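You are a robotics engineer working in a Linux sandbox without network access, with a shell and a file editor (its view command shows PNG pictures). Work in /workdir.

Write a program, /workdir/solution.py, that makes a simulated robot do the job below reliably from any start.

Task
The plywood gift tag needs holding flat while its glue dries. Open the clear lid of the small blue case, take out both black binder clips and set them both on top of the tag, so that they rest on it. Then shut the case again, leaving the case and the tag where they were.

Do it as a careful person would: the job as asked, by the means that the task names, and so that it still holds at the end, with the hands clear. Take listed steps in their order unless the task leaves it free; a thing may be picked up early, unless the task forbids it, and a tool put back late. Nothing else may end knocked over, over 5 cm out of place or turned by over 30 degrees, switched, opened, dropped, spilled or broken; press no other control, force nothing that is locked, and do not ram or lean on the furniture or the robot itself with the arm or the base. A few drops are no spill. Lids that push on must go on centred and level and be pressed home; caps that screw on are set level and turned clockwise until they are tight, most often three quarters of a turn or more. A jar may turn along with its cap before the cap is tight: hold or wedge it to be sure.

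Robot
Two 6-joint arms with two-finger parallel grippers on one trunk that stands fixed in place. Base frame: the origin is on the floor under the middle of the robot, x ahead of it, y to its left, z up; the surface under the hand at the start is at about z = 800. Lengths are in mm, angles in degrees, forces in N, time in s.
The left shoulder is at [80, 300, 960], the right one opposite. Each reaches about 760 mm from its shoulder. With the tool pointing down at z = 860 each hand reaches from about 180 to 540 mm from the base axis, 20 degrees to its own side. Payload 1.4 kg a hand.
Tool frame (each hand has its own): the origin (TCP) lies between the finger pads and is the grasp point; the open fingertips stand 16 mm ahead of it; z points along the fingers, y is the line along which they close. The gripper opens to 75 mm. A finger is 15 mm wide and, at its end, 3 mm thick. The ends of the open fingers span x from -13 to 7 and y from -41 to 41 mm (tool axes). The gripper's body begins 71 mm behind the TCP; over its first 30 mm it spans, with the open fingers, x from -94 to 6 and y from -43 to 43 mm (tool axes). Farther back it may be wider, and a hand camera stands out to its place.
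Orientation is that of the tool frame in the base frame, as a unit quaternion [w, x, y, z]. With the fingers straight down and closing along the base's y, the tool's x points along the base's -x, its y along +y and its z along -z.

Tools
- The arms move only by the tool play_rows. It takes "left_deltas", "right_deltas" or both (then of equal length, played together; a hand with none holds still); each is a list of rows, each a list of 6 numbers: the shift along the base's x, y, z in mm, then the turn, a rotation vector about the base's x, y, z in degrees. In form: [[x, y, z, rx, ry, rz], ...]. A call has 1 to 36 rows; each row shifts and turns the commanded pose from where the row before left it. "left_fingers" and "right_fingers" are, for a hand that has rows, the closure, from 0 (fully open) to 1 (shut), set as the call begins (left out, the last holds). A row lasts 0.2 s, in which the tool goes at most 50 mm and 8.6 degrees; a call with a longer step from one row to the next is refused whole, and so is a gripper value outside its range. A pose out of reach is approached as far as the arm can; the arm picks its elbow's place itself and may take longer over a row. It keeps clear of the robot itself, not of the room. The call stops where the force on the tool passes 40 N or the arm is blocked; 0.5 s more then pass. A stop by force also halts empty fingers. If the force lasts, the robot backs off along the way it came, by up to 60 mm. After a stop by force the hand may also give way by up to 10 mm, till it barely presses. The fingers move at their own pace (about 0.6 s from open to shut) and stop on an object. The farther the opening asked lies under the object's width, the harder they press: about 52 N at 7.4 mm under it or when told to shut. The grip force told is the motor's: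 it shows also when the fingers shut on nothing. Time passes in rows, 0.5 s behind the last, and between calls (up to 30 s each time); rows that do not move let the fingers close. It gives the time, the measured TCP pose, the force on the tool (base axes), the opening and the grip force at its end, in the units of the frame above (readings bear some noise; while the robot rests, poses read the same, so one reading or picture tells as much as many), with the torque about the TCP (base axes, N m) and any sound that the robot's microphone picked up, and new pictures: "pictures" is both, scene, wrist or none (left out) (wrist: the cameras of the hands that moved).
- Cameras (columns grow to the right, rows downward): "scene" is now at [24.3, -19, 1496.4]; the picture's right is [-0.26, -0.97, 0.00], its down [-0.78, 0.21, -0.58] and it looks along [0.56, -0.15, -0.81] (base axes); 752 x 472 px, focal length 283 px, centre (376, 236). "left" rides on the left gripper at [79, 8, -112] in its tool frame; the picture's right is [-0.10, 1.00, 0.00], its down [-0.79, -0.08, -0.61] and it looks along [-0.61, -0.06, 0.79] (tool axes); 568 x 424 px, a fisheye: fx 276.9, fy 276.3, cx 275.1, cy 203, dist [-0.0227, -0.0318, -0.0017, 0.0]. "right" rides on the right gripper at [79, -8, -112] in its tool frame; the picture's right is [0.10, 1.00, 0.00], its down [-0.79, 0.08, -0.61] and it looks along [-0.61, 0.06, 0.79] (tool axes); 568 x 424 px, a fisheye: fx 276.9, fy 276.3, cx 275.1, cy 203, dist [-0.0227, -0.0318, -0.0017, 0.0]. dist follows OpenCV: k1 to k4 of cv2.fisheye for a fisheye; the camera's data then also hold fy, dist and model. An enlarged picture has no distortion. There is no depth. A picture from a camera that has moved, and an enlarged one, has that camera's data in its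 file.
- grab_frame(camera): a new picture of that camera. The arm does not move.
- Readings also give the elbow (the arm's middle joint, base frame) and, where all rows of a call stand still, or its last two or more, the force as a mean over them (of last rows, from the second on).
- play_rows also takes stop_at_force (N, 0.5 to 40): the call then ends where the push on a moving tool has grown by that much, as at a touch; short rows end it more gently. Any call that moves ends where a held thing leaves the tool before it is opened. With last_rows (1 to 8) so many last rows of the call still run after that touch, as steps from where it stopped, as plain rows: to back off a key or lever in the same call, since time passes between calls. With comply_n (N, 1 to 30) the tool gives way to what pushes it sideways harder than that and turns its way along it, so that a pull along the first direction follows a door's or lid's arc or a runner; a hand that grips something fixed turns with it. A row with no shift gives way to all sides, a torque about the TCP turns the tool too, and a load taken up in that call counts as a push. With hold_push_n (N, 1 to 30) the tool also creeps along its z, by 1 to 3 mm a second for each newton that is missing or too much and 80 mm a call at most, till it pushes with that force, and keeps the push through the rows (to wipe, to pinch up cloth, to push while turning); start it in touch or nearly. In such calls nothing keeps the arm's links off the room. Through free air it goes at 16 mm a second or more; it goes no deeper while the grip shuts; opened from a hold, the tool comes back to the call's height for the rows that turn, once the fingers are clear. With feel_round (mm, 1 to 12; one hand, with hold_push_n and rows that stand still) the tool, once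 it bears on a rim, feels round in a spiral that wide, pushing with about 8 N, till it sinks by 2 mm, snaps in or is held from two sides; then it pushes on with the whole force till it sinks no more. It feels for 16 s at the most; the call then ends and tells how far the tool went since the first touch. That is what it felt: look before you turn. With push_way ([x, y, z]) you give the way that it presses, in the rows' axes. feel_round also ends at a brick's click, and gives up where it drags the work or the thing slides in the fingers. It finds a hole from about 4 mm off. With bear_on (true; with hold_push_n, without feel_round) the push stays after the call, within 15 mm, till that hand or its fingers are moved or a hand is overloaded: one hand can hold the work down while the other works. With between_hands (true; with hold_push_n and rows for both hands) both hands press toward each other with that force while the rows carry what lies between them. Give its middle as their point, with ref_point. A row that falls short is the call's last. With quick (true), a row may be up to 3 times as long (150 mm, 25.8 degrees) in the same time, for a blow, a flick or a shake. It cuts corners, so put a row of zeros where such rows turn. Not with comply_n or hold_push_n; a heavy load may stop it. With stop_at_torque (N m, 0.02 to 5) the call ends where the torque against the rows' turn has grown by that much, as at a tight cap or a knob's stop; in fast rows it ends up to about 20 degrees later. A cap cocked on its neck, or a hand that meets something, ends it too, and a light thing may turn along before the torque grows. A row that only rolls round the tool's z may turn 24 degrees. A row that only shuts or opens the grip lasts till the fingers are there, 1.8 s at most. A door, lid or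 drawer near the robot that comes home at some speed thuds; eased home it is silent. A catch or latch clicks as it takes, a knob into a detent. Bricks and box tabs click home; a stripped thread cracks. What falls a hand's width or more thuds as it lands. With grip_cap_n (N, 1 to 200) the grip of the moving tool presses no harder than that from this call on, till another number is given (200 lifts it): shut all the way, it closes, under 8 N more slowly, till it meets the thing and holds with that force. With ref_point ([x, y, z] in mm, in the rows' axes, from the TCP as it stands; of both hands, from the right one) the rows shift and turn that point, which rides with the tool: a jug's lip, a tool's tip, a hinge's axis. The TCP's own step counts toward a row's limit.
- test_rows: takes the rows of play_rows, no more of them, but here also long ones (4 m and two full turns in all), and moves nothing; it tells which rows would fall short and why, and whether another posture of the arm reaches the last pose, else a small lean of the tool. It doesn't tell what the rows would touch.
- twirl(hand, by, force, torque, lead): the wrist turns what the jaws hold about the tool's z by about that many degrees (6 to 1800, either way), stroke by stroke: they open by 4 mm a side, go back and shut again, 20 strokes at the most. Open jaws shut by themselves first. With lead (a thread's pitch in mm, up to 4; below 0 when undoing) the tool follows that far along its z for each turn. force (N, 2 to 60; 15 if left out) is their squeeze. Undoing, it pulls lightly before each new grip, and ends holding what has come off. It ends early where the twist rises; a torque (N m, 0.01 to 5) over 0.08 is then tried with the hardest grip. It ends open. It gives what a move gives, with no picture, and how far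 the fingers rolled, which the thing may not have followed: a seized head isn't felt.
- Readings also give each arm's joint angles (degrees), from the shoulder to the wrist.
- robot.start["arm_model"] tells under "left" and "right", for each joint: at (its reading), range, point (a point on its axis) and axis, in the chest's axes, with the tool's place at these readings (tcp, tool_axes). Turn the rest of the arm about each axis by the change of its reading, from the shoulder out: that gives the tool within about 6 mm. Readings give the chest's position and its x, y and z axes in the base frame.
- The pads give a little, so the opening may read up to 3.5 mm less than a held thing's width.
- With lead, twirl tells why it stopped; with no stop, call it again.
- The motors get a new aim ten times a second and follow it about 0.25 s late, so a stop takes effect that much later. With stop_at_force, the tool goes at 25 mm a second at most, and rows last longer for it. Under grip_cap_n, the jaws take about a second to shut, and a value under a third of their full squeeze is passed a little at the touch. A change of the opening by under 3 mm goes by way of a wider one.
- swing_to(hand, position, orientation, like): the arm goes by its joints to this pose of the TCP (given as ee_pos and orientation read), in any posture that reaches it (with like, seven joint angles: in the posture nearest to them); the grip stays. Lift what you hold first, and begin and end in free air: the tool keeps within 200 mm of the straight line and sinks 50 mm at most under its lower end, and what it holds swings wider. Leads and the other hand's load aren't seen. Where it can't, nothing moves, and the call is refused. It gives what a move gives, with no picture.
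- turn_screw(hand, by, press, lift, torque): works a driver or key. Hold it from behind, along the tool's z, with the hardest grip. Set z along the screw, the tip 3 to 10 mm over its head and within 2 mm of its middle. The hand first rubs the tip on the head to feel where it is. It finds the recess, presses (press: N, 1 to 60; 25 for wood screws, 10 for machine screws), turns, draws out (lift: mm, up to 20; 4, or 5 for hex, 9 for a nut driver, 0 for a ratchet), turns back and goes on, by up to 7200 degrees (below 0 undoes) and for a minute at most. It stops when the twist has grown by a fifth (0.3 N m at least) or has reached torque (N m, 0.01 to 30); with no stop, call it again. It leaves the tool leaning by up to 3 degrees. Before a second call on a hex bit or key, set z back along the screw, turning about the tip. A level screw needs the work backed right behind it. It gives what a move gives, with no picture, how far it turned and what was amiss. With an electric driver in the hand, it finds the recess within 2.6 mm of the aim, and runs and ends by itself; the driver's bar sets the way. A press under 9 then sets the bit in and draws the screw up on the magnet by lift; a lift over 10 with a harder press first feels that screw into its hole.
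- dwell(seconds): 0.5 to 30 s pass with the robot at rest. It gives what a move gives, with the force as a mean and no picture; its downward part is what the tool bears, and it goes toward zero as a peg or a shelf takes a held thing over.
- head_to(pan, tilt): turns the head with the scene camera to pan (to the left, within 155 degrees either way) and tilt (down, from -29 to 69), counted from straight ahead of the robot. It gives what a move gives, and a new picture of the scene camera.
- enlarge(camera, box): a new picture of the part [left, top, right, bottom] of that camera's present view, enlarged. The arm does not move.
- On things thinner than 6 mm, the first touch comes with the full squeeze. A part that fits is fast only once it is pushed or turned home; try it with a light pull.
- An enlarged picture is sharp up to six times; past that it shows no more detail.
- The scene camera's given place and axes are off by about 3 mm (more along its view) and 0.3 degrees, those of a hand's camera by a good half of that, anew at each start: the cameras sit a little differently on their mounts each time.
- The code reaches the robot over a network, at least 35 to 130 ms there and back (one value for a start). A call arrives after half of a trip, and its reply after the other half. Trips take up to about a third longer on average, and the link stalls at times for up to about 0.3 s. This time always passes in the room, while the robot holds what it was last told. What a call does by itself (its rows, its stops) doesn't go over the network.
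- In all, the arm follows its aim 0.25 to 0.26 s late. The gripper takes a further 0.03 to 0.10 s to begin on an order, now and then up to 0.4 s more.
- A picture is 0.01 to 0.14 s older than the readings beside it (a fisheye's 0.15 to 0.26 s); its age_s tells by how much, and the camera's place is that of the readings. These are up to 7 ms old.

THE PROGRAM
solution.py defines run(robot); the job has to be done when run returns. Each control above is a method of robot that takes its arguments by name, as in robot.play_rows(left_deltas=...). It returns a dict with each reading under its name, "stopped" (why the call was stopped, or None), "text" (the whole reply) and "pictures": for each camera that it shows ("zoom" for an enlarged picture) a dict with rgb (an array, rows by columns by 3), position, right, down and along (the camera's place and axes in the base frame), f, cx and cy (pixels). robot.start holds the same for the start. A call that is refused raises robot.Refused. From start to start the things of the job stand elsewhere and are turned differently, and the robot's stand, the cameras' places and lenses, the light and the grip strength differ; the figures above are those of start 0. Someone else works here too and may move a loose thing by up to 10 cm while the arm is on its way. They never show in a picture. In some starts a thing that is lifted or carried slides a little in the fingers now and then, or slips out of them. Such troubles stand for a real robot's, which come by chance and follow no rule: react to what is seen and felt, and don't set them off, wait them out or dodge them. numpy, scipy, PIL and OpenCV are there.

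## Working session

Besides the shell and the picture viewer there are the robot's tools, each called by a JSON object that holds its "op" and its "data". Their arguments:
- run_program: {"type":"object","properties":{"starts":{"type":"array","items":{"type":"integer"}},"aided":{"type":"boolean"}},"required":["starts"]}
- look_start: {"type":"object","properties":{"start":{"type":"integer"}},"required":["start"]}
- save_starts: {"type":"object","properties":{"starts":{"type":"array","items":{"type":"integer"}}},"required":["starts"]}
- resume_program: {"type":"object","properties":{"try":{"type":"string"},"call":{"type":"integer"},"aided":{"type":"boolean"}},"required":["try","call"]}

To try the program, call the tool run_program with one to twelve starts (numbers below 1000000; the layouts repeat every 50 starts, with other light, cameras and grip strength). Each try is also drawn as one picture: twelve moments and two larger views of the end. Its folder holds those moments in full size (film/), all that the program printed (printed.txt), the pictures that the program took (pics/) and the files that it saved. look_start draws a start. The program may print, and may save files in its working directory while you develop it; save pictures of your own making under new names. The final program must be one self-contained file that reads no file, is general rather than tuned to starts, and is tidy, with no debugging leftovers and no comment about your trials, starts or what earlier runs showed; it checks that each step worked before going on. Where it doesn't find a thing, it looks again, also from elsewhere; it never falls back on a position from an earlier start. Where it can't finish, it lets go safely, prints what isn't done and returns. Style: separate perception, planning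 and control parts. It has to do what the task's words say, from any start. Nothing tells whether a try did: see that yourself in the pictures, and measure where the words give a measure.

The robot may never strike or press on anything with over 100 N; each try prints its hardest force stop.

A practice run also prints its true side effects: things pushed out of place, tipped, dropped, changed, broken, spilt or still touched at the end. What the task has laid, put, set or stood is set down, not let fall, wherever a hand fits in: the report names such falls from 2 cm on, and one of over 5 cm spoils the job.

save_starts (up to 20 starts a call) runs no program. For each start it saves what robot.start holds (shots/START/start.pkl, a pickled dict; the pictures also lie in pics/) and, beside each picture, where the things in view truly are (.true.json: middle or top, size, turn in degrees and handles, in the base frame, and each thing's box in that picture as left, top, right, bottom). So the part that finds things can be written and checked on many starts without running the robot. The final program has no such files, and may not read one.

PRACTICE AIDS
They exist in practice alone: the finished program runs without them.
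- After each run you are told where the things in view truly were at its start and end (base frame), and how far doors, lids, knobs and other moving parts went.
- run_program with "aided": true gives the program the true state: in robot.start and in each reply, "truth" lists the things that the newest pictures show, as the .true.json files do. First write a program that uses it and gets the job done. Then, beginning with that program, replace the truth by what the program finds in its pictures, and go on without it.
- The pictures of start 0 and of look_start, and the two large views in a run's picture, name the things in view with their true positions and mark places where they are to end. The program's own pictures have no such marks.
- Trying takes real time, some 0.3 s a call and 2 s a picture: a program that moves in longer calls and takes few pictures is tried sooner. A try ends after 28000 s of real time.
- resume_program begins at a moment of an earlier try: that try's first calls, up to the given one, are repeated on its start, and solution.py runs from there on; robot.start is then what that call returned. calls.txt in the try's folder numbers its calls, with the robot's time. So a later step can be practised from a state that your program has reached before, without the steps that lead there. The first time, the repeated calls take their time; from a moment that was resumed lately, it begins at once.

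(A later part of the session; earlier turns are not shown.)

```bash
cd /workdir/dev; cat p6_control.py
```

```text
# ---------------------------------------------------------------- control: one arm


class Arm:
    """Moves a hand to true poses, allowing for the friction in its joints."""

    LAG = np.radians([0.16, 0.7, 0.42, 0.25, 0.24, 0.22])
    LEVER = np.array([500, 500, 400, 240, 200, 60.0])

    def __init__(self, robot, hand):
        self.robot, self.hand = robot, hand
        self.chain = Chain(robot.start, hand)
        self.model = TrueChain(self.chain)
        self.read(robot.start)
        self.command, self.way, self.droop = self.joints, np.zeros(6), np.zeros(6)
        self.grip = None

    def read(self, reply):
        w, x, y, z = reply[f"{self.hand}_orientation"]
        self.reading = pose(Rotation.from_quat([x, y, z, w]).as_matrix(), reply[f"{self.hand}_ee_pos"])
        told = np.radians(np.array(reply[f"{self.hand}_joint angles"])[self.chain.used])
        solved = self.chain.solve(self.reading, told)
        self.joints = told if solved is None else solved
        self.opening = reply[f"{self.hand}_grip_width"]

    def pose(self):
        return self.model.pose_at(self.joints)

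    def miss(self, goal):
        return goal[:3, 3] - self.pose()[:3, 3]

    def play(self, commands, opening=None, **options):
        """Plays one row for each set of joint angles."""
        poses = [self.chain.forward(self.command)]
        for joints in commands:
            A, B = poses[-1], self.chain.forward(joints)
            parts = 1 + int(max(np.linalg.norm(B[:3, 3] - A[:3, 3]) / 48, np.linalg.norm(turn_between(A, B)) / 0.145))
            poses += [blend(A, B, (k + 1) / parts) for k in range(parts)]
        rows = [np.r_[B[:3, 3] - A[:3, 3], np.degrees(turn_between(A, B))].tolist() for A, B in zip(poses, poses[1:])]
        if opening is not None:
            options[f"{self.hand}_fingers"] = float(np.clip(1 - opening / FULL_OPENING, 0, 1))
        for first in range(0, len(rows), 36):
            try:
                reply = self.robot.play_rows(**{f"{self.hand}_deltas": rows[first:first + 36]}, **options)
            except self.robot.Refused as refusal:
                raise Trouble(f"a move was refused ({refusal})") from refusal
            self.read(reply)
            if reply["stopped"]:
                self.command, self.way, self.droop = self.joints, np.zeros(6), np.zeros(6)
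                raise Trouble(f"the {self.hand} hand was stopped ({reply['stopped']})")
        self.command = commands[-1]

    def follow(self, path, **options):
        """Goes through true poses, one a row, with each joint's command ahead by what its friction holds back."""
        joints = mark = self.joints
        way, commands = self.way, []
        for goal in path:
            joints = self.model.joints_for(goal, joints, 0)
            if joints is None:
                raise Trouble(f"the {self.hand} hand cannot reach {goal[:3, 3].round()}")
            moved = np.abs(joints - mark) * self.LEVER > 0.25
            way, mark = np.where(moved, np.sign(joints - mark), way), np.where(moved, joints, mark)
            commands.append(joints + self.droop + self.LAG * way)
        self.way = way
        self.play(commands, **options)
        miss = np.clip(self.miss(path[-1]), -2, 2)
        self.droop = 0.9 * self.droop + 0.25 * np.linalg.pinv(self.chain.levers(self.joints), 0.1) @ miss

    def move(self, goal, pace, **options):
        self.follow(straight(self.pose(), goal, pace), **options)

    def settle(self, goal, play=0.0):
        """Closes what is left of the way, but for so much play in height, with joints that need not reverse."""
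        for _ in range(6):
            miss = self.miss(goal)
            miss[2] -= np.clip(miss[2], -play, play)
            if np.linalg.norm(miss) < 1.4:
                break
            way = np.where(self.way == 0, 1, self.way)
            J = self.chain.levers(self.joints) * way
            costs = np.diag([60.0] * 6 + [140.0] * 6)
            onward, back = nnls(np.vstack([np.hstack([J, -J]), costs]), np.r_[miss, np.zeros(12)])[0].reshape(2, 6)
            reverse = back * self.LEVER > 0.7
            command = self.command + way * (0.8 * onward - reverse * (0.8 * back + 1.5 * self.LAG))
            command = self.joints + self.droop + np.clip(command - self.joints - self.droop, -0.035, 0.035)
            self.way = np.where(reverse, -way, way)
            self.play([self.command + share * (command - self.command) for share in (0.5, 0.85, 1)])

    def lower(self, goal, play=0.0):
        """Comes down to a pose that should be free."""
        self.move(goal, 5, stop_at_force=25)
        self.settle(goal, play)
        if np.linalg.norm(self.miss(goal)) > play + 5:
            raise Trouble(f"the {self.hand} hand met something on its way down")

    def open(self, opening):
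        self.grip = None
        self.play([self.command] * 4, opening, grip_cap_n=200)

    def clasp(self, width, force):
        """Shuts the fingers on a thing of that width."""
        self.play([self.command] * 8, 0, grip_cap_n=force)
        self.check_hold(width)

    def holds(self, width):
        return width - 4 < self.opening < width + 2.5

    def check_hold(self, width):
        if not self.holds(width):
            raise Trouble(f"the {self.hand} hand does not hold what it should")


# ---------------------------------------------------------------- control: the job


class Job:
    """Looks, does the next thing that the scene calls for, and looks again, till all is done."""

    PARKS = ((360, 380, 900), (290, 400, 900), (330, 450, 920))
    STEPS, MISHAPS = 30, 10

    def __init__(self, robot):
        self.robot, self.eyes = robot, Eyes(robot)
        self.arms = {hand: Arm(robot, hand) for hand in ("left", "right")}
        self.models = {hand: arm.model for hand, arm in self.arms.items()}
        self.scene, self.outlook, self.haunts = None, 0, []

    def prepare(self):
        first = {hand: arm.joints for hand, arm in self.arms.items()}
        for hand, arm in self.arms.items():
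            self.eyes.calibrate(hand, arm.reading, arm.opening)
            self.park(arm)
        self.eyes.survey(self.outlook)
        for hand, model in self.models.items():
            _, tool = self.eyes.locate(hand, model.pose_at(first[hand]), self.robot.start["pictures"][hand])
            if tool is not None:
                model.learn(first[hand], tool)

    def travel(self, arm, goal, opening=None):
        """Takes an empty hand over the things to a pose."""
        blocks = blocks_of(self.scene) if self.scene else []
        path = passage(arm.model, arm.pose(), goal, max(arm.opening, opening or 0), blocks)
        if path is None:
            raise Trouble(f"the {arm.hand} hand finds no way to {goal[:3, 3].round()}")
        arm.follow(path, opening=opening)

    def parking(self, arm):
        x, y, z = self.PARKS[self.outlook % len(self.PARKS)]
        return tool_pose((x, y if arm.hand == "left" else -y, z), 0, 0)

    def park(self, arm):
        if np.linalg.norm(arm.miss(self.parking(arm))) > 25:
            self.travel(arm, self.parking(arm))

    def let_go(self, arm, opening):
        """Opens the fingers and lifts them clear."""
        arm.open(opening)
        arm.move(raised(arm.pose(), HOVER), 7)

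    def look(self):
        """Brings the scene up to date, with the hands out of the way; from elsewhere if something is missing."""
        for attempt in range(len(self.PARKS)):
            if attempt:
                self.outlook += 1
            for arm in self.arms.values():
                self.park(arm)
            if attempt:
                self.eyes.survey(self.outlook)
            scene = self.eyes.look(self.scene, self.haunts)
            if scene and (len(scene.clips) == 2 or scene.lid < LID_OPEN - 10):
                self.scene, self.haunts = scene, []
                return
        raise Lost("the case, the tag or a clip is not to be seen")

    def sight(self, arm):
        """Sets the hand's pose right by its camera, and gives that camera's view."""
        view, tool = self.eyes.locate(arm.hand, arm.pose())
        if tool is not None:
            arm.model.learn(arm.joints, tool)
        return view

    def confirm(self, arm, name, frame, guess, least):
        """A thing's pose by the hand's camera, if it is still where it was."""
        edges = self.eyes.past_fingers(arm.hand, self.sight(arm), arm.opening, guess[:3, 3])
        found, score = edges.fit(frame, guess, 6)
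        if score < least:
            raise Trouble(f"the {name} is not where it was")
        return found

    def swing_lid(self, stroke):
        hand, pitch = plan_stroke(self.models, self.scene.case, stroke)
        arm = self.arms[hand]
        self.travel(arm, lookout(self.scene.case), LID_OPENING)
        case = self.scene.case = self.confirm(arm, "case", CASE_EDGES, self.scene.case, Eyes.CASE_SCORE)
        hover, first, *path = stroke.path(case, hand, pitch)
        self.travel(arm, hover)
        self.sight(arm)
        arm.lower(first)
        if stroke.pinch:
            arm.clasp(TAB_WIDTH, 3)
        arm.follow(path)
        if stroke.pinch:
            arm.settle(path[-1], 0.5)
        self.scene.lid = stroke.lid
        self.let_go(arm, LID_OPENING)

    def move_clip(self, clip):
        scene = self.scene
        rest = replace(scene, clips=[other for other in scene.clips if other is not clip])
        planner = ClipPlanner(self.models, rest)
        grip, place = planner.plan(clip, bare_spots(self.eyes.overview()))
        arm = self.arms[grip.hand]
        self.travel(arm, raised(grip.tool(clip), HOVER + 10), PICK_OPENING)
        clip = self.confirm(arm, "clip", CLIP_EDGES, clip, Eyes.CLIP_SCORE - 0.14)
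        arm.lower(grip.tool(clip))
        arm.clasp(CLIP_WIDTH, 40)
        arm.grip, self.haunts = grip, [place]
        lifted = raised(grip.tool(clip), CASE_Z + 13 if in_case(scene.case, clip[:3, 3]) else 24)
        arm.move(lifted, 7)
        grip, place = self.deliver(arm, self.watch(arm, grip), planner, place)
        arm.lower(raised(grip.tool(place), 2), 0.7)
        scene.clips = rest.clips + [place]
        self.let_go(arm, RELEASE_OPENING)

    def watch(self, arm, grip):
        """The grip as it is now, for a clip may slide in the fingers."""
        arm.check_hold(CLIP_WIDTH)
        sag = self.eyes.sag(arm.hand, arm.reading, arm.opening, replace(grip, sag=0).held())
        return grip if sag is None else replace(grip, sag=sag)

    def deliver(self, arm, grip, planner, place):
        """Carries the held clip to above its place; gives the grip, and the place by the hand's camera."""
        for _ in range(3):
            path = planner.carry(grip, arm.pose(), place) or planner.carry(grip, arm.pose(), place, 120)
            if path is None:
                raise Trouble("no way leads to the clip's place")
            arm.follow(path)
            grip = self.watch(arm, grip)
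            view, tag = self.sight(arm), planner.scene.tag
            if not rests_on(tag, place):
                break
            edges = self.eyes.past_fingers(arm.hand, view, arm.opening, tag[:3, 3], grip.held())
            found, score = edges.fit(TAG_EDGES, tag, 6)
            if score > Eyes.TAG_SCORE - 0.1:
                return grip, found @ inverse(tag) @ place
            guess, _ = spot_tag(view, tag[:2, 3] - 120, tag[:2, 3] + 120)
            found, score = (None, 0) if guess is None else fit_tag(edges, guess)
            if score < Eyes.TAG_SCORE:
                break
            self.scene.tag = found
            planner = ClipPlanner(self.models, replace(planner.scene, tag=found))
            slot = planner.slot_for(grip, 2, arm.pose())
            if slot is None:
                break
            place = slot
        return grip, place

    def withdraw(self):
        """After a mishap: sets down what a hand still holds, and lifts the hands clear."""
        for arm in self.arms.values():
            with suppress(Trouble):
                if arm.grip and arm.holds(CLIP_WIDTH):
                    clip = (arm.pose() @ arm.grip.held())[:3, 3]
                    height = clip[2] - ground(self.scene.case, self.scene.tag, clip)
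                    arm.move(raised(arm.pose(), -height), 3, stop_at_force=8)
            with suppress(Trouble):
                if arm.opening < RELEASE_OPENING - 2 or arm.pose()[2, 3] < TABLE + CASE_Z + HOVER:
                    self.let_go(arm, max(arm.opening, PICK_OPENING))

    def next_step(self):
        """Does the next thing; tells whether there was any."""
        scene = self.scene
        loose = [clip for clip in scene.clips if not rests_on(scene.tag, clip)]
        outside = [clip for clip in loose if not in_case(scene.case, clip[:3, 3])]
        if len(scene.clips) == 2 and not loose:
            if scene.lid < LID_SHUT:
                return False
            self.swing_lid(closing_stroke(scene.lid))
        elif outside:
            self.move_clip(outside[0])
        elif scene.lid < LID_OPEN - 10:
            self.swing_lid(opening_stroke(scene.lid))
        else:
            self.move_clip(min(loose, key=lambda clip: np.linalg.norm(clip[:3, 3] - scene.tag[:3, 3])))
        return True

    def do(self):
        self.prepare()
        mishaps = 0
        for _ in range(self.STEPS):
            try:
                self.look()
                if not self.next_step():
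                    return
            except Trouble as trouble:
                mishaps += 1
                if mishaps > self.MISHAPS:
                    raise
                print("Looking again, as", trouble)
                self.withdraw()
        raise Trouble("the steps do not bring the job to its end")

    def left_undone(self):
        scene = self.scene
        placed = sum(rests_on(scene.tag, clip) for clip in scene.clips) if scene else 0
        lid = "open" if scene and scene.lid > LID_SHUT else "shut"
        return f"{2 - placed} of the two clips not on the tag, the case {lid}"


def run(robot):
    job = Job(robot)
    try:
        job.do()
        print("Done: both clips rest on the tag and the case is shut.")
    except (Trouble, Lost) as reason:
        job.withdraw()
        print(f"Not done, as {reason}. Last seen: {job.left_undone()}.")
```

```bash
cd /workdir/dev; cat p3_percept.py
```

```text
# ---------------------------------------------------------------- perception: cameras


class View:
    """A picture with its camera."""

    def __init__(self, picture, advance=0.0):
        self.rgb = np.asarray(picture["rgb"]).astype(np.float32)
        self.focal = np.array([picture["f"], picture.get("fy", picture["f"])])
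        self.centre = np.array([picture["cx"], picture["cy"]]) - 0.5
        self.dist = picture["dist"] if picture.get("model") == "fisheye" else None
        axes = np.array([picture["right"], picture["down"], picture["along"]]).T
        self.pose = pose(Rotation.from_matrix(axes).as_matrix(), picture["position"] + advance * axes[:, 2])

    def bend(self, angle):
        return angle * np.polyval([*self.dist[::-1], 1], angle ** 2)

    def project(self, points, camera=None):
        local = apply(inverse(self.pose if camera is None else camera), points)
        across, depth = local[..., :2], local[..., 2:]
        if self.dist is None:
            return self.centre + self.focal * across / np.maximum(depth, 1e-3)
        radius = np.linalg.norm(across, axis=-1, keepdims=True) + 1e-9
        return self.centre + self.focal * across / radius * self.bend(np.minimum(np.arctan2(radius, depth), 1.35))

    def rays(self, pixels):
        """Unit rays through pixels, in camera axes."""
        across = (np.asarray(pixels, float) - self.centre) / self.focal
        radius = np.linalg.norm(across, axis=-1, keepdims=True) + 1e-9
        if self.dist is None:
            angle = np.arctan(radius)
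        else:
            angles = np.linspace(0, 1.3, 400)
            angle = np.interp(radius, self.bend(angles), angles)
        return np.concatenate([np.sin(angle) * across / radius, np.cos(angle)], -1)

    def on_plane(self, pixels, z):
        rays = self.rays(pixels) @ self.pose[:3, :3].T
        return self.pose[:3, 3] + rays * (z - self.pose[2, 3]) / np.minimum(rays[..., 2:], -1e-3)

    def sample(self, image, points, border=cv2.BORDER_CONSTANT):
        """The image's values at a two-dimensional array of points in space."""
        pixels = self.project(points).astype(np.float32)
        return cv2.remap(image, pixels[..., 0], pixels[..., 1], cv2.INTER_LINEAR, borderMode=border)

    def cover(self, points, grow=0):
        """Mask of the convex solid with these corners."""
        mask = np.zeros(self.rgb.shape[:2], np.uint8)
        hull = cv2.convexHull(np.clip(self.project(points) * 16, -1e6, 1e6).astype(np.int32))
        cv2.fillConvexPoly(mask, hull, 1, shift=4)
        return (widen(mask, grow) if grow else mask) > 0


def blur(image, sigma):
    return cv2.GaussianBlur(image.astype(np.float32), (0, 0), sigma)


def widen(mask, pixels):
    """The mask grown by so many pixels, or shrunk if they are negative."""
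    disc = cv2.getStructuringElement(cv2.MORPH_ELLIPSE, (2 * abs(pixels) + 1,) * 2)
    return (cv2.dilate if pixels > 0 else cv2.erode)(mask.astype(np.uint8), disc) > 0


def blueness(rgb):
    smooth = blur(rgb, 0.8)
    return (smooth[..., 2] - smooth[..., 0]) / (smooth[..., 2] + smooth[..., 0] + 10)


def blobs(mask, least):
    """The connected parts of a mask with at least so many pixels, largest first."""
    _, labels, stats, _ = cv2.connectedComponentsWithStats(mask.astype(np.uint8), connectivity=4)
    areas = stats[1:, cv2.CC_STAT_AREA]
    return [labels == k + 1 for k in np.argsort(-areas) if areas[k] >= least]


def outline(mask):
    """Pixels on the outer border of a mask."""
    contours, _ = cv2.findContours(mask.astype(np.uint8), cv2.RETR_EXTERNAL, cv2.CHAIN_APPROX_NONE)
    return max(contours, key=len)[:, 0].astype(float)


def outside_of(corners, pixels):
    """How far pixels lie outside the convex hull of the corners; negative inside."""
    hull = corners[cv2.convexHull(corners.astype(np.float32), returnPoints=False)[:, 0]]
    sides = np.roll(hull, -1, 0) - hull
    normals = sides[:, ::-1] * [1, -1] / (np.linalg.norm(sides, axis=1, keepdims=True) + 1e-9)
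    return (pixels @ normals.T - (hull * normals).sum(1)).max(1)


def edge_pixels(image, corners, reach):
    """Where the image falls most steeply going outward across the convex hull of the corners."""
    hull = corners[cv2.convexHull(corners.astype(np.float32), returnPoints=False)[:, 0]]
    offsets, found = np.arange(-reach, reach + 0.1, 0.25), []
    for a, b in zip(hull, np.roll(hull, -1, 0)):
        length = np.linalg.norm(b - a)
        if length < 12:
            continue
        along = (b - a) / length
        normal = along[::-1] * [1, -1]
        stops = a + np.arange(4, length - 3, 3)[:, None] * along
        grid = (stops[:, None] + offsets[:, None] * normal).astype(np.float32)
        profiles = cv2.remap(image, grid[..., 0], grid[..., 1], cv2.INTER_CUBIC, borderMode=cv2.BORDER_REPLICATE)
        fall = -np.gradient(cv2.GaussianBlur(profiles, (0, 0), 2.5, sigmaY=0.8), axis=1)
        found.append(stops + offsets[fall.argmax(1), None] * normal)
    return np.vstack(found)


# ---------------------------------------------------------------- perception: where a hand truly is


def wood_mask(rgb):
    smooth = blur(rgb, 1.0) + 1
    light = smooth.sum(2)
    mask = (smooth[..., 0] > 1.12 * smooth[..., 2]) & (smooth[..., 0] > smooth[..., 1]) & (light > 90)
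    return mask & (light > 0.45 * np.median(light[mask])) if mask.any() else mask


def masked_blur(image, mask, sigma):
    return blur(image * mask, sigma) / (blur(mask, sigma) + 1e-3)


def grain(image, mask):
    return np.clip(masked_blur(image, mask, 0.8) - masked_blur(image, mask, 4), -0.04, 0.04) * mask


def log_light(rgb):
    return np.log(rgb.sum(2) + 20)


class TableMap:
    """The table's wood grain from above; a hand camera is located by matching its picture to it."""

    LOW, HIGH, STEP = np.array([230.0, -440.0]), np.array([730.0, 400.0]), 0.5
    PASSES = ((45, 28, 18, (12, 8, 6, 4, 3, 2, 1.5, 1, 1)), (10, 20, 16, (2, 1.5, 1, 0.7, 0.5)),
              (4, 16, 14, (1, 0.7, 0.5, 0.4)), (3, 16, 14, (0.5, 0.4, 0.3, 0.3)))

    def __init__(self, views):
        x, y = np.meshgrid(*[np.arange(a, b, self.STEP) for a, b in zip(self.LOW, self.HIGH)], indexing="ij")
        points = np.stack([x, y, np.full(x.shape, TABLE)], -1)
        total, weights = np.zeros(x.shape, np.float32), np.zeros(x.shape, np.float32)
        for view in views:
            mask = widen(wood_mask(view.rgb), -3)
            mask[[0, -1]] = mask[:, [0, -1]] = False
            light = log_light(view.rgb)
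            weight = view.sample(np.minimum(cv2.distanceTransform(mask.astype(np.uint8), cv2.DIST_L2, 3), 10), points)
            total += weight * view.sample(light - masked_blur(light, mask, 20), points)
            weights += weight
        self.image = total / (weights + 1e-6)
        self.known = (weights > 0.5).astype(np.uint8)

    def render(self, rays, camera):
        """What a camera would see of the map, where that is known, and the points it sees."""
        rays = rays @ camera[:3, :3].T
        points = camera[:3, 3] + rays * (TABLE - camera[2, 3]) / np.minimum(rays[..., 2:], -0.05)
        rows, columns = np.moveaxis(((points[..., :2] - self.LOW) / self.STEP).astype(np.float32), -1, 0)
        fine = [cv2.resize(cells, None, fx=2, fy=2) for cells in (columns, rows)]
        image = cv2.resize(cv2.remap(self.image, *fine, cv2.INTER_LINEAR), rows.shape[::-1],
                           interpolation=cv2.INTER_AREA)
        known = (cv2.remap(self.known, columns, rows, cv2.INTER_NEAREST) > 0) & (rays[..., 2] < -0.22)
        return image, known, points

    def matches(self, rays, camera, seen, visible, reach, half, stride):
        """Table points, the pixels where the picture shows them, and how sharply in each direction."""
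        image, known, points = self.render(rays, camera)
        expected, padded, found = grain(image, known), np.pad(seen, reach), []
        for y in range(half, image.shape[0] - half, stride):
            for x in range(half, image.shape[1] - half, stride):
                patch = np.s_[y - half:y + half + 1, x - half:x + half + 1]
                if not known[y, x] or known[patch].mean() < 0.7 or visible[patch].mean() < 0.5:
                    continue
                window = padded[y - half:y + half + 1 + 2 * reach, x - half:x + half + 1 + 2 * reach]
                scores = cv2.matchTemplate(window, expected[patch], cv2.TM_CCORR_NORMED)
                _, best, _, (i, j) = cv2.minMaxLoc(scores)
                if best < 0.35 or not (0 < i < 2 * reach and 0 < j < 2 * reach):
                    continue
                n = scores[j - 1:j + 2, i - 1:i + 2].astype(float)
                slope = np.array([n[1, 2] - n[1, 0], n[2, 1] - n[0, 1]]) / 2
                mixed = (n[0, 2] + n[2, 0] - n[2, 2] - n[0, 0]) / 4
                curves, axes = np.linalg.eigh([[2 * best - n[1, 2] - n[1, 0], mixed],
                                               [mixed, 2 * best - n[2, 1] - n[0, 1]]])
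                curves = np.maximum(curves, 1e-3)
                pixel = np.array([x + i - reach, y + j - reach]) + np.clip(axes @ (axes.T @ slope / curves), -1, 1)
                found.append((points[y, x], pixel, (axes * np.sqrt(curves * best / (1.02 - best))).T))
        return [np.array(column) for column in zip(*found)]

    def locate(self, view, guess):
        """The camera's true pose, and the number of patches that agree on it."""
        height, width = view.rgb.shape[:2]
        rays = view.rays(np.stack(np.meshgrid(np.arange(width), np.arange(height)), -1))
        visible = widen(wood_mask(view.rgb), -2)
        seen = grain(log_light(view.rgb), visible)
        trust = np.diag(np.array([15, 15, 15, 0.08, 0.08, 0.08]) ** -2.0)
        steps = np.diag([0.1] * 3 + [1e-3] * 3)

        def nudged(T, change):
            return pose(turn(change[3:]) @ T[:3, :3], T[:3, 3] + change[:3])

        camera, agreeing = guess, 0
        for reach, half, stride, tolerances in self.PASSES:
            found = self.matches(rays, camera, seen, visible, reach, half, stride)
            if not found:
                return guess, 0
            points, pixels, sharpness = found
            for tolerance in tolerances:
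                now = view.project(points, camera)
                J = np.stack([(view.project(points, nudged(camera, s)) - now) / s.sum() for s in steps], -1)
                J = sharpness @ J / tolerance
                miss = np.einsum("nij,nj->ni", sharpness, pixels - now) / tolerance
                weights = (1 + (miss ** 2).sum(1)) ** -2
                back = np.r_[guess[:3, 3] - camera[:3, 3], turn_between(camera, guess)]
                camera = nudged(camera, np.linalg.solve(np.einsum("n,nik,nil->kl", weights, J, J) + trust,
                                                        np.einsum("n,nik,ni->k", weights, J, miss) + trust @ back))
                agreeing = weights.sum()
        return camera, agreeing


TIP_X, TIP_Z, TIP_HALF = 7.0, 13.8, 0.9


def fingertip(view, tool, side, opening):
    """Pixel of one fingertip's corner, or None."""
    y, z = np.meshgrid(np.arange(-10, 10, 0.1) + side * (opening / 2 + TIP_HALF), np.arange(0, 30, 0.1))
    light = view.sample(view.rgb.sum(2), apply(tool, np.stack([np.full(y.shape, TIP_X), y, z], -1)))
    dark, bright = np.percentile(light[:30], 10), np.median(light[-60:])
    fingers = [part for part in blobs(light < (dark + bright) / 2, 1000) if part[0].any()]
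    if not fingers or bright < 1.6 * dark:
        return None
    end = np.nonzero(fingers[0].sum(1) >= 12)[0].max()
    if not 40 < end < len(z) - 40:
        return None
    shaft = np.s_[end - 30:end - 10]
    return view.project(apply(tool, [TIP_X, y[shaft][fingers[0][shaft]].mean(), z[end, 0]]))


def camera_mount(view, tool, opening):
    """The hand camera's pose in the tool frame, set right by where it sees the open fingertips; or None."""
    pixels = [fingertip(view, tool, side, opening) for side in (1, -1)]
    if any(pixel is None for pixel in pixels):
        return None
    tips = np.array([[TIP_X, side * (opening / 2 + TIP_HALF), TIP_Z] for side in (1, -1)])
    given = inverse(tool) @ view.pose
    fit = least_squares(lambda shift: (view.project(tips, shifted(given, shift)) - pixels).ravel(), np.zeros(3))
    return shifted(given, fit.x) if np.abs(fit.fun).max() < 1.5 and np.linalg.norm(fit.x) < 13 else None


# ---------------------------------------------------------------- perception: the case


def spot_cases(view):
    """Rough poses of blue things of the case's size, likeliest first."""
    spots = []
    for part in blobs(widen(widen(blueness(view.rgb) > 0.03, 2), -2), 250):
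        points = view.on_plane(outline(part), TABLE + CASE_Z / 2)[:, :2]
        (x, y), (a, b), angle = cv2.minAreaRect(points.astype(np.float32))
        misfit = abs(max(a, b) - 2 * CASE_Y - 5) + abs(min(a, b) - 2 * CASE_X - 18)
        if misfit < 60 and 200 < x < 750 and abs(y) < 450:
            spots.append((misfit, flat(x, y, (angle + (90 if a > b else 0) + 90) % 180 - 90)))
    return [spot for _, spot in sorted(spots, key=lambda entry: entry[0])]


def fit_case(view, guess, fit_distance=False):
    """The case's pose by its blue outline, and how much nearer the camera is than it says; or None."""
    expected = view.cover(apply(guess, CASE_BODY))
    blue = blueness(view.rgb)
    parts = blobs(widen(widen(blue > 0.4 * np.median(blue[~expected]), 2), -2), 0.15 * expected.sum())
    if not parts:
        return None
    border = outline(max(parts, key=lambda part: (part & expected).sum()))

    def corners(x, solid):
        camera = shifted(view.pose, x[3] * view.pose[:3, 2]) if len(x) > 3 else view.pose
        return view.project(apply(flat(*x[:3]), solid), camera)

    def misses(x, pixels):
        return np.min([outside_of(corners(x, solid), pixels) for solid in (CASE_BODY, HINGE_BAR)], 0)

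    x = np.array([guess[0, 3], guess[1, 3], yaw_of(guess)])
    for tolerance in (15, 4):
        x = least_squares(misses, x, loss="cauchy", f_scale=tolerance, args=(border,)).x
    x = np.r_[x, 0.0] if fit_distance else x
    for reach in (6, 3):
        edges = edge_pixels(-view.rgb.sum(2), corners(x, CASE_MOUTH), reach)
        x = least_squares(lambda x: outside_of(corners(x, CASE_MOUTH), edges), x, loss="cauchy", f_scale=0.5).x
    if (np.abs(misses(x, border)) < 3).sum() < 0.55 * len(outline(expected)):
        return None
    return flat(*x[:3]), (x[3] if fit_distance else 0.0)
```

```bash
cd /workdir/dev; cat p4_find.py; cat dbg2.py; cat sub.py; cat sm.py; cat t35.py
```

```text
# ---------------------------------------------------------------- perception: fitting things by their edges


class Edges:
    """The edges in a view, for telling how well a thing's wireframe lies on them."""

    def __init__(self, view, near, hidden=None):
        self.view = view
        self.scale = np.linalg.norm(np.subtract(*view.project([near, near + view.pose[:3, 0]])))
        light = np.log(blur(view.rgb, 0.8) + 20)
        gy, gx = np.gradient(light, axis=(0, 1))
        xx, yy, xy = (gx * gx).mean(2), (gy * gy).mean(2), (gx * gy).mean(2)
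        seen = np.ones(xx.shape) if hidden is None else ~hidden
        field = np.dstack([yy - xx, -2 * xy]) / (xx + yy + 0.03 ** 2)[..., None]
        field = np.dstack([field * seen[..., None], seen])
        self.coarse, self.fine = blur(field, 1.1 * self.scale), blur(field, 0.3 * self.scale)

    def agreement(self, points, directions, weights, field):
        """For each row of points, how well edges run through them in these directions: 1 at best."""
        run = self.view.project(points + directions) - self.view.project(points)
        angle = 2 * np.arctan2(run[..., 1], run[..., 0])
        values = self.view.sample(field, points)
        along = values[..., 0] * np.cos(angle) + values[..., 1] * np.sin(angle)
        return (along * weights).sum(1) / np.maximum((values[..., 2] * weights).sum(1), 0.4 * weights.sum(1))

    def scores(self, frame, places, field):
        """The agreement of a wireframe at places, given as rows of x, y, z, yaw."""
        result = []
        for part in np.array_split(places, 1 + len(places) // 2000):
            R = Rotation.from_euler("z", part[:, 3:], degrees=True).as_matrix().transpose(0, 2, 1)
            points = frame.points @ R + part[:, None, :3]
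            facing = ((self.view.pose[:3, 3] - points) * (frame.normals @ R)).sum(2) > 0
            result.append(self.agreement(points, frame.directions @ R, facing, field))
        return np.concatenate(result)

    def polish(self, frame, place):
        """The best pose close to a place, and its score."""
        degree = np.degrees(1 / np.linalg.norm(frame.points[:, :2], axis=1).max())
        for step, field in ((0.8, self.coarse), (0.5, self.fine), (0.2, self.fine)):
            offsets = step * np.arange(-2, 3)
            places = place + lattice(offsets, offsets, [0], degree * offsets)
            scores = self.scores(frame, places, field)
            place = places[scores.argmax()]
        return flat(*place[[0, 1, 3, 2]]), scores.max()

    def fit(self, frame, guess, reach=8, turns=(-6, -3, 0, 3, 6)):
        """The best pose within reach of a guess, and its score."""
        offsets = np.arange(-reach, reach + 0.1, 1.5)
        places = np.r_[guess[:3, 3], yaw_of(guess)] + lattice(offsets, offsets, [0], turns)
        return self.polish(frame, places[self.scores(frame, places, self.coarse).argmax()])


# ---------------------------------------------------------------- perception: lid, tag and clips


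def lid_angle(edges, case):
    """The lid's angle, by where its blue tab is seen."""
    view, angles = edges.view, np.arange(50, 123, 0.5)
    middle, half = (LID_LENGTH + TAB_END) / 2, TAB_WIDTH / 2
    across = np.r_[np.linspace(3 - half, half - 3, 8), half + np.arange(4, 12, 2), -half - np.arange(4, 12, 2)]
    blue = view.sample(blueness(view.rgb), np.array([[lid_point(case, a, middle, y) for y in across] for a in angles]))
    inside = np.sort(blue[:, :8])[:, 1]
    contrast = (inside - np.maximum(blue[:, 8:12].mean(1), blue[:, 12:].mean(1))) * (inside > 0)
    if contrast.max() > 0.12:
        peak = (contrast > 0.5 * contrast.max()) & (np.abs(angles - angles[contrast.argmax()]) < 7)
        return angles[peak].mean()
    if edges.fit(TAB_EDGES, case, 0, [0])[1] > 0.4:
        return 0.0
    # The tab neither stands out nor lies on the case: it is seen end on, against the hinge.
    x, _, z = apply(inverse(case), view.pose[:3, 3]) - HINGE
    return np.degrees(np.arctan2(z, -x)) + 2


def spot_tag(view, low, high):
    """The tag's rough pose within a stretch of table, by its yellower hue, and how much of it shows."""
    step, half = 2.0, np.arange(-56, 57, 2.0)
    cells = np.stack(np.meshgrid(*[np.arange(a - 56, b + 57, step) for a, b in zip(low, high)], [TABLE + TAG_Z],
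                                 indexing="ij"), -1)[:, :, 0]
    wood = widen(wood_mask(view.rgb), -1)
    hue = masked_blur(np.log(view.rgb + 5) @ [-0.68, 1, -0.32], wood, 1.5)
    seen = view.sample(wood.astype(np.float32), cells) > 0.9
    hue = view.sample(hue, cells)
    around = masked_blur(hue, seen, 30)
    around = masked_blur(hue, seen & (hue < around + 0.012), 25)
    evidence = (np.clip((hue - around) / 0.032, 0, 1) * 2 - 1) * seen
    best = (0, None)
    for yaw in range(0, 360, 5):
        off = off_tag(apply(flat(0, 0, -yaw), lattice(half, half, [0]))).reshape(len(half), -1)
        shape = (off < 0).astype(np.float32)
        scores = cv2.matchTemplate(evidence.astype(np.float32), shape, cv2.TM_CCORR)
        scores -= cv2.matchTemplate(np.maximum(evidence, 0).astype(np.float32),
                                    ((off > 2) & (off < 8)).astype(np.float32), cv2.TM_CCORR)
        i, j = np.unravel_index(scores.argmax(), scores.shape)
        if scores[i, j] / shape.sum() > best[0]:
            best = (scores[i, j] / shape.sum(), flat(low[0] + step * i, low[1] + step * j, yaw))
    return best[::-1]


def fit_tag(edges, guess):
    """The tag's pose, whichever way round it lies, and its score."""
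    return max([edges.fit(TAG_EDGES, guess @ flat(0, 0, yaw, 0), 4.5) for yaw in (0, 180)], key=lambda fit: fit[1])


def find_clips(edges, low, high, case, tag):
    """Poses and scores of the likeliest clips in a stretch of table, sought around small grey patches."""
    xs, ys = np.arange(low[0], high[0], 2.0), np.arange(low[1], high[1], 2.0)
    cells = lattice(xs, ys, [TABLE]).reshape(len(xs), len(ys), 3)
    cells[..., 2] = ground(case, tag, cells)
    blue = blueness(edges.view.rgb)
    grey = np.abs(blue - 0.25 * np.median(blue[wood_mask(edges.view.rgb)])) < 0.11
    grey = widen(grey, -round(2 * edges.scale)) & ~widen(widen(grey, -round(22 * edges.scale)), round(24 * edges.scale))
    cells = cells[edges.view.sample(grey.astype(np.float32), cells + [0, 0, CLIP_PLATE[2]]) > 0.5]
    if not len(cells):
        return []
    places = np.vstack([np.c_[cells - apply(flat(0, 0, yaw, 0), CLIP_PLATE * [1, 1, 0]), np.full(len(cells), yaw)]
                        for yaw in range(0, 360, 8)])
    scores, plates, found = edges.scores(CLIP_EDGES, places, edges.coarse), np.tile(cells[:, :2], (45, 1)), []
    for _ in range(4):
        near = np.linalg.norm(plates - plates[scores.argmax()], axis=1) < 16
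        rivals = np.argsort(-np.where(near, scores, -1))[:6]
        clip, score = max([edges.polish(CLIP_EDGES, places[k]) for k in rivals], key=lambda fit: fit[1])
        if all(np.linalg.norm(apply(clip, CLIP_PLATE) - apply(other, CLIP_PLATE)) > 15 for other, _ in found):
            found.append((clip, score))
        scores[near] = -1
    return sorted(found, key=lambda fit: -fit[1])


def held_sag(edges, clip):
    """How much lower than the given pose a held clip hangs, having slid and tipped in the fingers; and the score."""
    frame, middle = CLIP_EDGES, CLIP_PLATE * [1, 1, 0.5]
    facing = ((edges.view.pose[:3, 3] - apply(clip, frame.points)) * (frame.normals @ clip[:3, :3].T)).sum(1) > 0
    best = np.zeros(4)
    for field, slides in ((edges.coarse, lattice(range(-2, 3), (-1, 0, 1), range(-13, 3), range(-4, 18, 2))),
                          (edges.fine, lattice(*[np.arange(-1, 1.1, 0.5)] * 3, range(-2, 3)))):
        slides = best + slides
        R = Rotation.from_euler("y", slides[:, 3:], degrees=True).as_matrix().transpose(0, 2, 1)
        points = apply(clip, (frame.points - middle) @ R + middle + slides[:, None, :3])
        scores = edges.agreement(points, frame.directions @ R @ clip[:3, :3].T, np.tile(facing, (len(R), 1)), field)
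        best, tipped = slides[scores.argmax()], R[scores.argmax()]
    return max(0.0, -((CLIP_UNDERSIDE - middle) @ tipped + middle + best[:3])[:, 2].min()), scores.max()


def bare_spots(view):
    """Points on the table with nothing but well-lit wood around them."""
    wood, light = wood_mask(view.rgb), blur(view.rgb.sum(2), 2)
    wood = (wood & (light > 0.65 * np.median(light[wood]))).astype(np.float32)
    spots = lattice(np.arange(300, 620, 20), np.arange(-260, 260, 20), [TABLE])
    return spots[view.sample(wood, spots[:, None] + lattice(*[np.arange(-36, 37, 6)] * 2, [0])).mean(1) > 0.97]


class Eyes:
    """Takes the pictures and tells what they show."""

    HEADS = ((0, 56), (-18, 50), (18, 62))
    LOW, HIGH = np.array([270.0, -360.0]), np.array([690.0, 300.0])
    TAG_SCORE, CLIP_SCORE, CASE_SCORE = 0.45, 0.44, 0.35

    def __init__(self, robot):
        self.robot, self.advance, self.mounts = robot, 0.0, {}
        self.picture = self.table = None

    def zoom(self, points):
        scene = View(self.picture, self.advance)
        pixels = np.clip(scene.project(points), 0, scene.rgb.shape[1::-1])
        box = [int(value) for value in (*pixels.min(0), *pixels.max(0))]
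        return View(self.robot.enlarge(camera="scene", box=box)["pictures"]["zoom"], self.advance)

    def overview(self):
        return self.zoom(lattice(*zip(self.LOW, self.HIGH), [TABLE]))

    def calibrate(self, hand, tool, opening):
        """Finds how a hand's camera sits, by its view of the open fingertips."""
        view = View(self.robot.enlarge(camera=hand, box=[175, 125, 380, 215])["pictures"]["zoom"])
        mount = camera_mount(view, tool, opening)
        self.mounts[hand] = inverse(tool) @ view.pose if mount is None else mount

    def survey(self, attempt):
        """Turns the head, sets the picture's scale by the case, and maps the table."""
        pan, tilt = self.HEADS[attempt % len(self.HEADS)]
        self.picture = self.robot.head_to(pan=pan, tilt=tilt)["pictures"]["scene"]
        self.advance = 0.0
        for guess in spot_cases(View(self.picture))[:2]:
            fit = fit_case(self.zoom(apply(guess, lattice((-70, 70), (-90, 90), (0, 32)))), guess, True)
            if fit:
                self.advance = float(np.clip(fit[1], -15, 15))
                break
        self.table = TableMap([self.zoom(lattice(xs, ys, [TABLE]))
                               for xs in ((270, 490), (480, 700)) for ys in ((-380, -10), (-10, 350))])

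    def examine(self, case, tag, others):
        """The scene by one enlarged picture around where things are thought to be; or None."""
        points = np.vstack([apply(case, lattice((-70, 105), (-80, 80), [0])),
                            apply(case, lattice((10, 100), (-30, 30), [135]))]
                           + [thing[:3, 3] + lattice((-65, 65), (-65, 65), [0]) for thing in [tag, *others]])
        view = self.zoom(points)
        fit = fit_case(view, case)
        if not fit:
            return None
        edges, case = Edges(view, case[:3, 3]), fit[0]
        guess, _ = spot_tag(view, tag[:2, 3] - 30, tag[:2, 3] + 30)
        tag, score = (None, 0) if guess is None else fit_tag(edges, guess)
        if score < self.TAG_SCORE:
            return None
        clips = find_clips(edges, points.min(0), points.max(0), case, tag)
        return Scene(case, lid_angle(edges, case), tag, [clip for clip, score in clips if score > self.CLIP_SCORE][:2])

    def look(self, last=None, others=()):
        """The scene: sought first where things were last seen, then all over the table. None if it is not found."""
        scene = last and self.examine(last.case, last.tag, [*last.clips, *others])
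        if scene and len(scene.clips) == 2:
            return scene
        view = self.overview()
        cases, (tag, _) = spot_cases(view), spot_tag(view, self.LOW, self.HIGH)
        if not cases or tag is None:
            return scene
        clips = find_clips(Edges(view, cases[0][:3, 3]), self.LOW, self.HIGH, cases[0], tag)
        return self.examine(cases[0], tag, [clip for clip, score in clips[:2] if score > 0.3]) or scene

    def locate(self, hand, guess, picture=None):
        """A hand's view from its true place, and the tool's true pose or None if the table does not tell it."""
        view = View(picture or self.robot.grab_frame(camera=hand)["pictures"][hand])
        camera, agreeing = self.table.locate(view, guess @ self.mounts[hand])
        view.pose = camera if agreeing > 40 else guess @ self.mounts[hand]
        return view, camera @ inverse(self.mounts[hand]) if agreeing > 40 else None

    def sag(self, hand, tool, opening, held):
        """How far the clip in a hand hangs below its given pose in the tool frame; None if it is not made out."""
        view = View(self.robot.enlarge(camera=hand, box=[205, 110, 345, 240])["pictures"]["zoom"])
        view.pose = pose(tool[:3, :3].T @ view.pose[:3, :3], self.mounts[hand][:3, 3])
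        fingers = view.cover(finger(opening, 1)) | view.cover(finger(opening, -1))
        sag, score = held_sag(Edges(view, held[:3, 3], fingers), held)
        return sag if score > 0.25 else None

    def past_fingers(self, hand, view, opening, near, held=None):
        """The edges in a hand's view, less what its fingers and a held clip hide."""
        tool = view.pose @ inverse(self.mounts[hand])
        solids = [apply(tool, finger(opening, side)) for side in (1, -1)]
        if held is not None:
            solids.append(apply(tool @ held, np.vstack([CLIP_EDGES.points, CLIP_UNDERSIDE])))
        return Edges(view, near, np.any([view.cover(solid, 5) for solid in solids], 0))



# ---- development wrapper
import pickle, time as _time, traceback, builtins
np.set_printoptions(precision=1,suppress=True,linewidth=200)
def say(*a):
    with open('say.txt','a') as f: builtins.print(*[np.round(x,2 if isinstance(x,float) else 1) if isinstance(x,(np.ndarray,float,np.floating)) else x for x in a],file=f)
class Spy:
    def __init__(s,robot):
        s.r=robot; s.start=robot.start; s.Refused=robot.Refused; s.log=[('start',{},robot.start)]; s.notes=[]; s.t=0
    def __getattr__(s,n):
        def f(**k):
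            r=getattr(s.r,n)(**k); s.log.append((n,k,r)); s.t=r.get('time',s.t)
            if r.get('stopped'): say('  #%d STOP'%(len(s.log)-1),r['stopped'])
            for l in r['text'].split('\n'):
                if 'sound' in l or 'heard' in l: say('  #%d'%(len(s.log)-1),l)
            return r
        return f
    def dump(s):
        pickle.dump(s.log,open('log.pkl','wb')); pickle.dump(s.notes,open('notes.pkl','wb'))
SPY=[None]; PEEK=False; TableMap_locate=TableMap.locate; Edges_fit=Edges.fit
def n_(): return '#%d t%.0f'%(len(SPY[0].log)-1,SPY[0].t)
def P(T): return None if T is None else np.r_[T[:3,3],yaw_of(T)].round(1)
def S_(s): return None if s is None else 'case %s lid %.1f tag %s clips %s'%(P(s.case),s.lid,P(s.tag),[str(P(c)) for c in s.clips])
def wrap_(cls,name,before=None,after=None):
    old=getattr(cls,name) if cls else globals()[name]
    def new(*a,**k):
        if before: before(*a,**k)
        t=_time.process_time(); r=old(*a,**k)
        if after: after(r,_time.process_time()-t,*a,**k)
        return r
    if cls: setattr(cls,name,new)
    else: globals()[name]=new
def truth_():
    for n,k,r in SPY[0].log[::-1]:
        if r.get('truth') is not None: return r['truth']
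def note_(kind,**k): SPY[0].notes.append((kind,len(SPY[0].log)-1,k))
def _ex(r,t,self,*a):
    say(n_(),'examine %.1fs'%t,S_(r)); note_('examine',scene=r and vars(replace(r)),advance=self.advance)
wrap_(Eyes,'examine',after=_ex)
wrap_(None,'find_clips',after=lambda r,t,*a: say('     find_clips',[(str(P(c)),round(float(s),2)) for c,s in r]))
wrap_(None,'fit_tag',after=lambda r,t,*a: say('     fit_tag',P(r[0]),float(r[1])))
wrap_(Eyes,'survey',after=lambda r,t,self,a: say(n_(),'survey',a,'advance',self.advance))
wrap_(None,'camera_mount',after=lambda r,t,view,tool,o: say('     mount',None if r is None else r[:3,3]))
def _loc(r,t,self,view,guess):
    say('     locate n=%.0f shift'%r[1],r[0][:3,3]-guess[:3,3],np.degrees(turn_between(guess,r[0]))); note_('locate',camera=r[0],n=r[1])
wrap_(TableMap,'locate',after=_loc)
def _fit(r,t,self,frame,guess,reach=8,turns=None):
    if reach==6:
        kind='case' if frame is CASE_EDGES else 'clip' if frame is CLIP_EDGES else 'tag'
        say('     hand fit',kind,P(guess),'->',P(r[0]),float(r[1])); note_('fit',what=kind,guess=guess,found=r[0],score=r[1],camera=self.view.pose)
wrap_(Edges,'fit',after=_fit)
wrap_(ClipPlanner,'plan',after=lambda r,t,self,clip,bare: say(n_(),'plan %.1fs'%t,r[0],'room %.1f'%self.room(r[0],clip),'to',P(r[1]),'slack %.1f'%slack(self.scene.tag,apply(r[1],FOOTING)),'bare',len(bare)))
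wrap_(None,'plan_stroke',after=lambda r,t,m,c,s: say(n_(),'stroke',r,'0 -> %.0f'%(s.lid),'pinch' if s.pinch else ''))
def _fo(r,t,self,path,**k):
    rep=SPY[0].log[-1][2]
    say('  ',n_(),'follow',self.hand,len(path),'to',P(path[-1]),'miss',self.miss(path[-1]),'rot',np.degrees(turn_between(self.pose(),path[-1])),'F',np.array(rep[self.hand+'_force']),'w',self.opening)
    note_('follow',hand=self.hand,goal=path[-1],pose=self.pose())
wrap_(Arm,'follow',after=_fo)
wrap_(Arm,'settle',after=lambda r,t,self,goal,*a: say('  ',n_(),'settled miss',self.miss(goal)))
wrap_(Arm,'check_hold',before=lambda self,w: say('  ',n_(),'hold',self.opening))
wrap_(None,'held_sag',after=lambda r,t,*a: say('     sag %.1f score %.2f'%r,'%.1fs'%t))
wrap_(Arm,'play',after=lambda r,t,self,c,*a,**k: note_('play',hand=self.hand,command=self.command,joints=self.joints,way=self.way,droop=self.droop,n=len(c),commands=np.array(c)))
wrap_(Job,'withdraw',before=lambda self: say(n_(),'WITHDRAW'))
JOB=[None]
wrap_(Job,'prepare',before=lambda self: JOB.__setitem__(0,self))
def peek(arm,tagname,place):
    e=JOB[0].eyes; view=View(SPY[0].grab_frame(camera=arm.hand)['pictures'][arm.hand])
    cam,n=TableMap_locate(e.table,view,arm.pose()@e.mounts[arm.hand]); tool=cam@inverse(e.mounts[arm.hand]); view.pose=cam
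    found,score=Edges_fit(e.past_fingers(arm.hand,view,arm.opening,place[:3,3]),CLIP_EDGES,place,9)
    say('     PEEK',tagname,'n=%.0f'%n,'model',P(arm.pose()),'seen-model',tool[:3,3]-arm.pose()[:3,3],'clip',P(found),'%.2f'%score)
    note_('peek',camera=cam,found=found)
_letgo=Job.let_go
def let_go(self,arm,opening):
    if not (PEEK and arm.grip): return _letgo(self,arm,opening)
    place=self.scene.clips[-1]; say('     PEEK place',P(place))
    peek(arm,'before',place); arm.open(opening); peek(arm,'opened',place); arm.move(raised(arm.pose(),HOVER),7); peek(arm,'lifted',place)
Job.let_go=let_go
_run=run
def print(*a):
    say(n_(),'PRINT',*a); builtins.print(*a)
def run(robot):
    SPY[0]=Spy(robot)
    try: _run(SPY[0])
    except Exception:
        say(traceback.format_exc()); print('EXC',traceback.format_exc()[-600:])
    say(n_(),'END'); SPY[0].dump()
def sub(f,a,b):
    s=open('/workdir/dev/'+f).read(); assert s.count(a)==1,(f,a,s.count(a)); open('/workdir/dev/'+f,'w').write(s.replace(a,b))
def between(f,a,b,new):
    s=open('/workdir/dev/'+f).read(); assert s.count(a)==1,(f,a,s.count(a)); i=s.index(a); j=s.index(b,i+len(a)) if b else len(s)
    open('/workdir/dev/'+f,'w').write(s[:i]+new+s[j:])
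# compact summary of runs
import sys,re,glob,numpy as np
for d in sorted(sum([glob.glob('/workdir/runs/%s*'%a) for a in sys.argv[1:]],[])):
    T=open(d+'/say.txt').read().split('\n'); out=[]
    def f(p): return [float(m.group(1)) for l in T for m in [re.search(p,l)] if m]
    for l in T:
        if m:=re.search(r"stroke \('(.)\w+', (\d+)\) (\d+) -> (\d+)",l): out.append('%s%s:%s>%s'%m.groups())
        elif m:=re.search(r"plan (\S+)s Grip\(hand='(.)\w+', pitch=(\d+), heading=(\d+).*room (\S+) to .*? (\S+?) ?\] slack (\S+)",l): t,h,p,hd,ro,y,s=m.groups(); out.append('[%s%s/%s r%s y%s %s]'%(h.upper(),p,hd,ro,y.split('.')[0],'s'+s if float(s)>-20 else 'relay'))
        elif 'PRINT' in l or 'STOP' in l or 'sound' in l or 'heard' in l or 'Error' in l: out.append('<'+l.strip().replace('PRINT ','')[:110]+'>')
        elif 'survey' in l and 'survey 0' not in l: out.append('SURVEY')
        elif m:=re.search(r'sag (\S+) score (\S+)',l):
            if float(m.group(1))>2.5 or float(m.group(2))<.35: out.append('sag%s(%s)'%m.groups())
    cl=[sorted(map(float,re.findall(r"', (0\.\d+)\)",T[i-1])))[::-1]+[0,0,0] for i,l in enumerate(T) if 'examine' in l and 'find_clips' in T[i-1]]
    def mn(x): return '%.2f'%min(x) if len(x) else '-'
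    print(d.split('/')[-1],' '.join(out))
    print('    min: loc',mn(f(r'locate n=(\d+)')),'case',mn(f(r'hand fit case.* (\S+)$')),'clip',mn(f(r'hand fit clip.* (\S+)$')),'tag',mn(f(r'hand fit tag.* (\S+)$')),'| scene tag',mn(f(r'fit_tag.* (\S+)$')),'clip2',mn([c[1] for c in cl]),'clip3max %.2f'%max([c[2] for c in cl]+[0]),'| settle max %.1f'%max([np.linalg.norm(np.array(m.group(1).split(),float)) for l in T for m in [re.search(r'settled miss \[(.*)\]',l)] if m]+[0]))
# offline: whole job's travels, with random joint faults
exec(open('off.py').read())
from multiprocessing import Pool
def one(s):
    rng=np.random.default_rng(s+SEED)
    st=pickle.load(open('../shots/%d/start.pkl'%s,'rb')); models={h:TrueChain(Chain(st,h)) for h in ('left','right')}
    for m in models.values(): m.fault=np.r_[np.radians(rng.normal(size=6)*[.4,.4,.6,2.5,2.5,2.5]),np.zeros(3)]
    tr=json.load(open(glob.glob('../shots/%d/pics/*scene*.true.json'%s)[0]))['things']
    t=[t for t in tr if 'gift' in t['name']][0]; c=[t for t in tr if t['name']=='clip case'][0]
    case=flat(c['centre'][0]+3,c['centre'][1],0); tag=flat(*t['centre'][:2],t['yaw']+180)
    sc=Scene(case,0,tag,[case@flat(0,y,5,2) for y in (-25,25)]); t0=time.time(); msg='%2d %s %s'%(s,case[:2,3],tag[:2,3])
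    bare=lattice(np.arange(case[0,3]-105,case[0,3]+65,20),np.arange(-260,260,20),[800])
    def park(h): return tool_pose((360,380 if h=='left' else -380,900),0,0)
    def go(h,a,b,o):
        p=passage(models[h],a,b,o,blocks_of(sc))
        if p is None: return 'X!'
        c=min(clearance(apply(T,hand_points(o)),blocks_of(sc)) for T in p)
        return '.' if c>11 else '(%d)'%c
    def stroke(k):
        h,p=plan_stroke(models,case,k); path=k.path(case,h,p)
        m=' %s%d'%(h[0],p)+go(h,park(h),lookout(case),48)+go(h,lookout(case),path[0],48); sc.lid=k.lid
        return m+go(h,raised(path[-1],HOVER),park(h),48)
    try:
        msg+=stroke(opening_stroke(0)); sc.lid=103
        for n in range(6):
            loose=[k for k in sc.clips if not rests_on(tag,k)]
            if not loose: break
            loose.sort(key=lambda k:(in_case(case,k[:3,3]),np.linalg.norm(k[:3,3]-tag[:3,3])))
            rest=replace(sc,clips=[k for k in sc.clips if k is not loose[0]]); P=ClipPlanner(models,rest); g,pl=P.plan(loose[0],bare)
            sl=slack(tag,apply(pl,FOOTING))
            msg+=' | %s%d/%d r%.0f '%(g.hand[0],g.pitch,g.heading,min(9,P.room(g,loose[0])))+('s%.0f d%.0f'%(sl,np.linalg.norm(pl[:2,3]-tag[:2,3])) if sl>0 else 'R')
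            msg+=go(g.hand,park(g.hand),raised(g.tool(loose[0]),HOVER+10),41)
            sc.clips=rest.clips+[pl]
            msg+=go(g.hand,raised(g.tool(pl),HOVER),park(g.hand),38)
        msg+=stroke(closing_stroke(103))+stroke(closing_stroke(72))
    except Trouble as e: msg+=' FAIL %s'%e
    return msg+' t%.0f'%(time.time()-t0)
SEED=int(sys.argv[1])
if __name__=='__main__':
    with Pool(2) as p:
        for m in p.imap(one,[int(a) for a in sys.argv[2:]] or range(35)): print(m.replace('.]',']').replace('. ',' ',2),flush=True)
```

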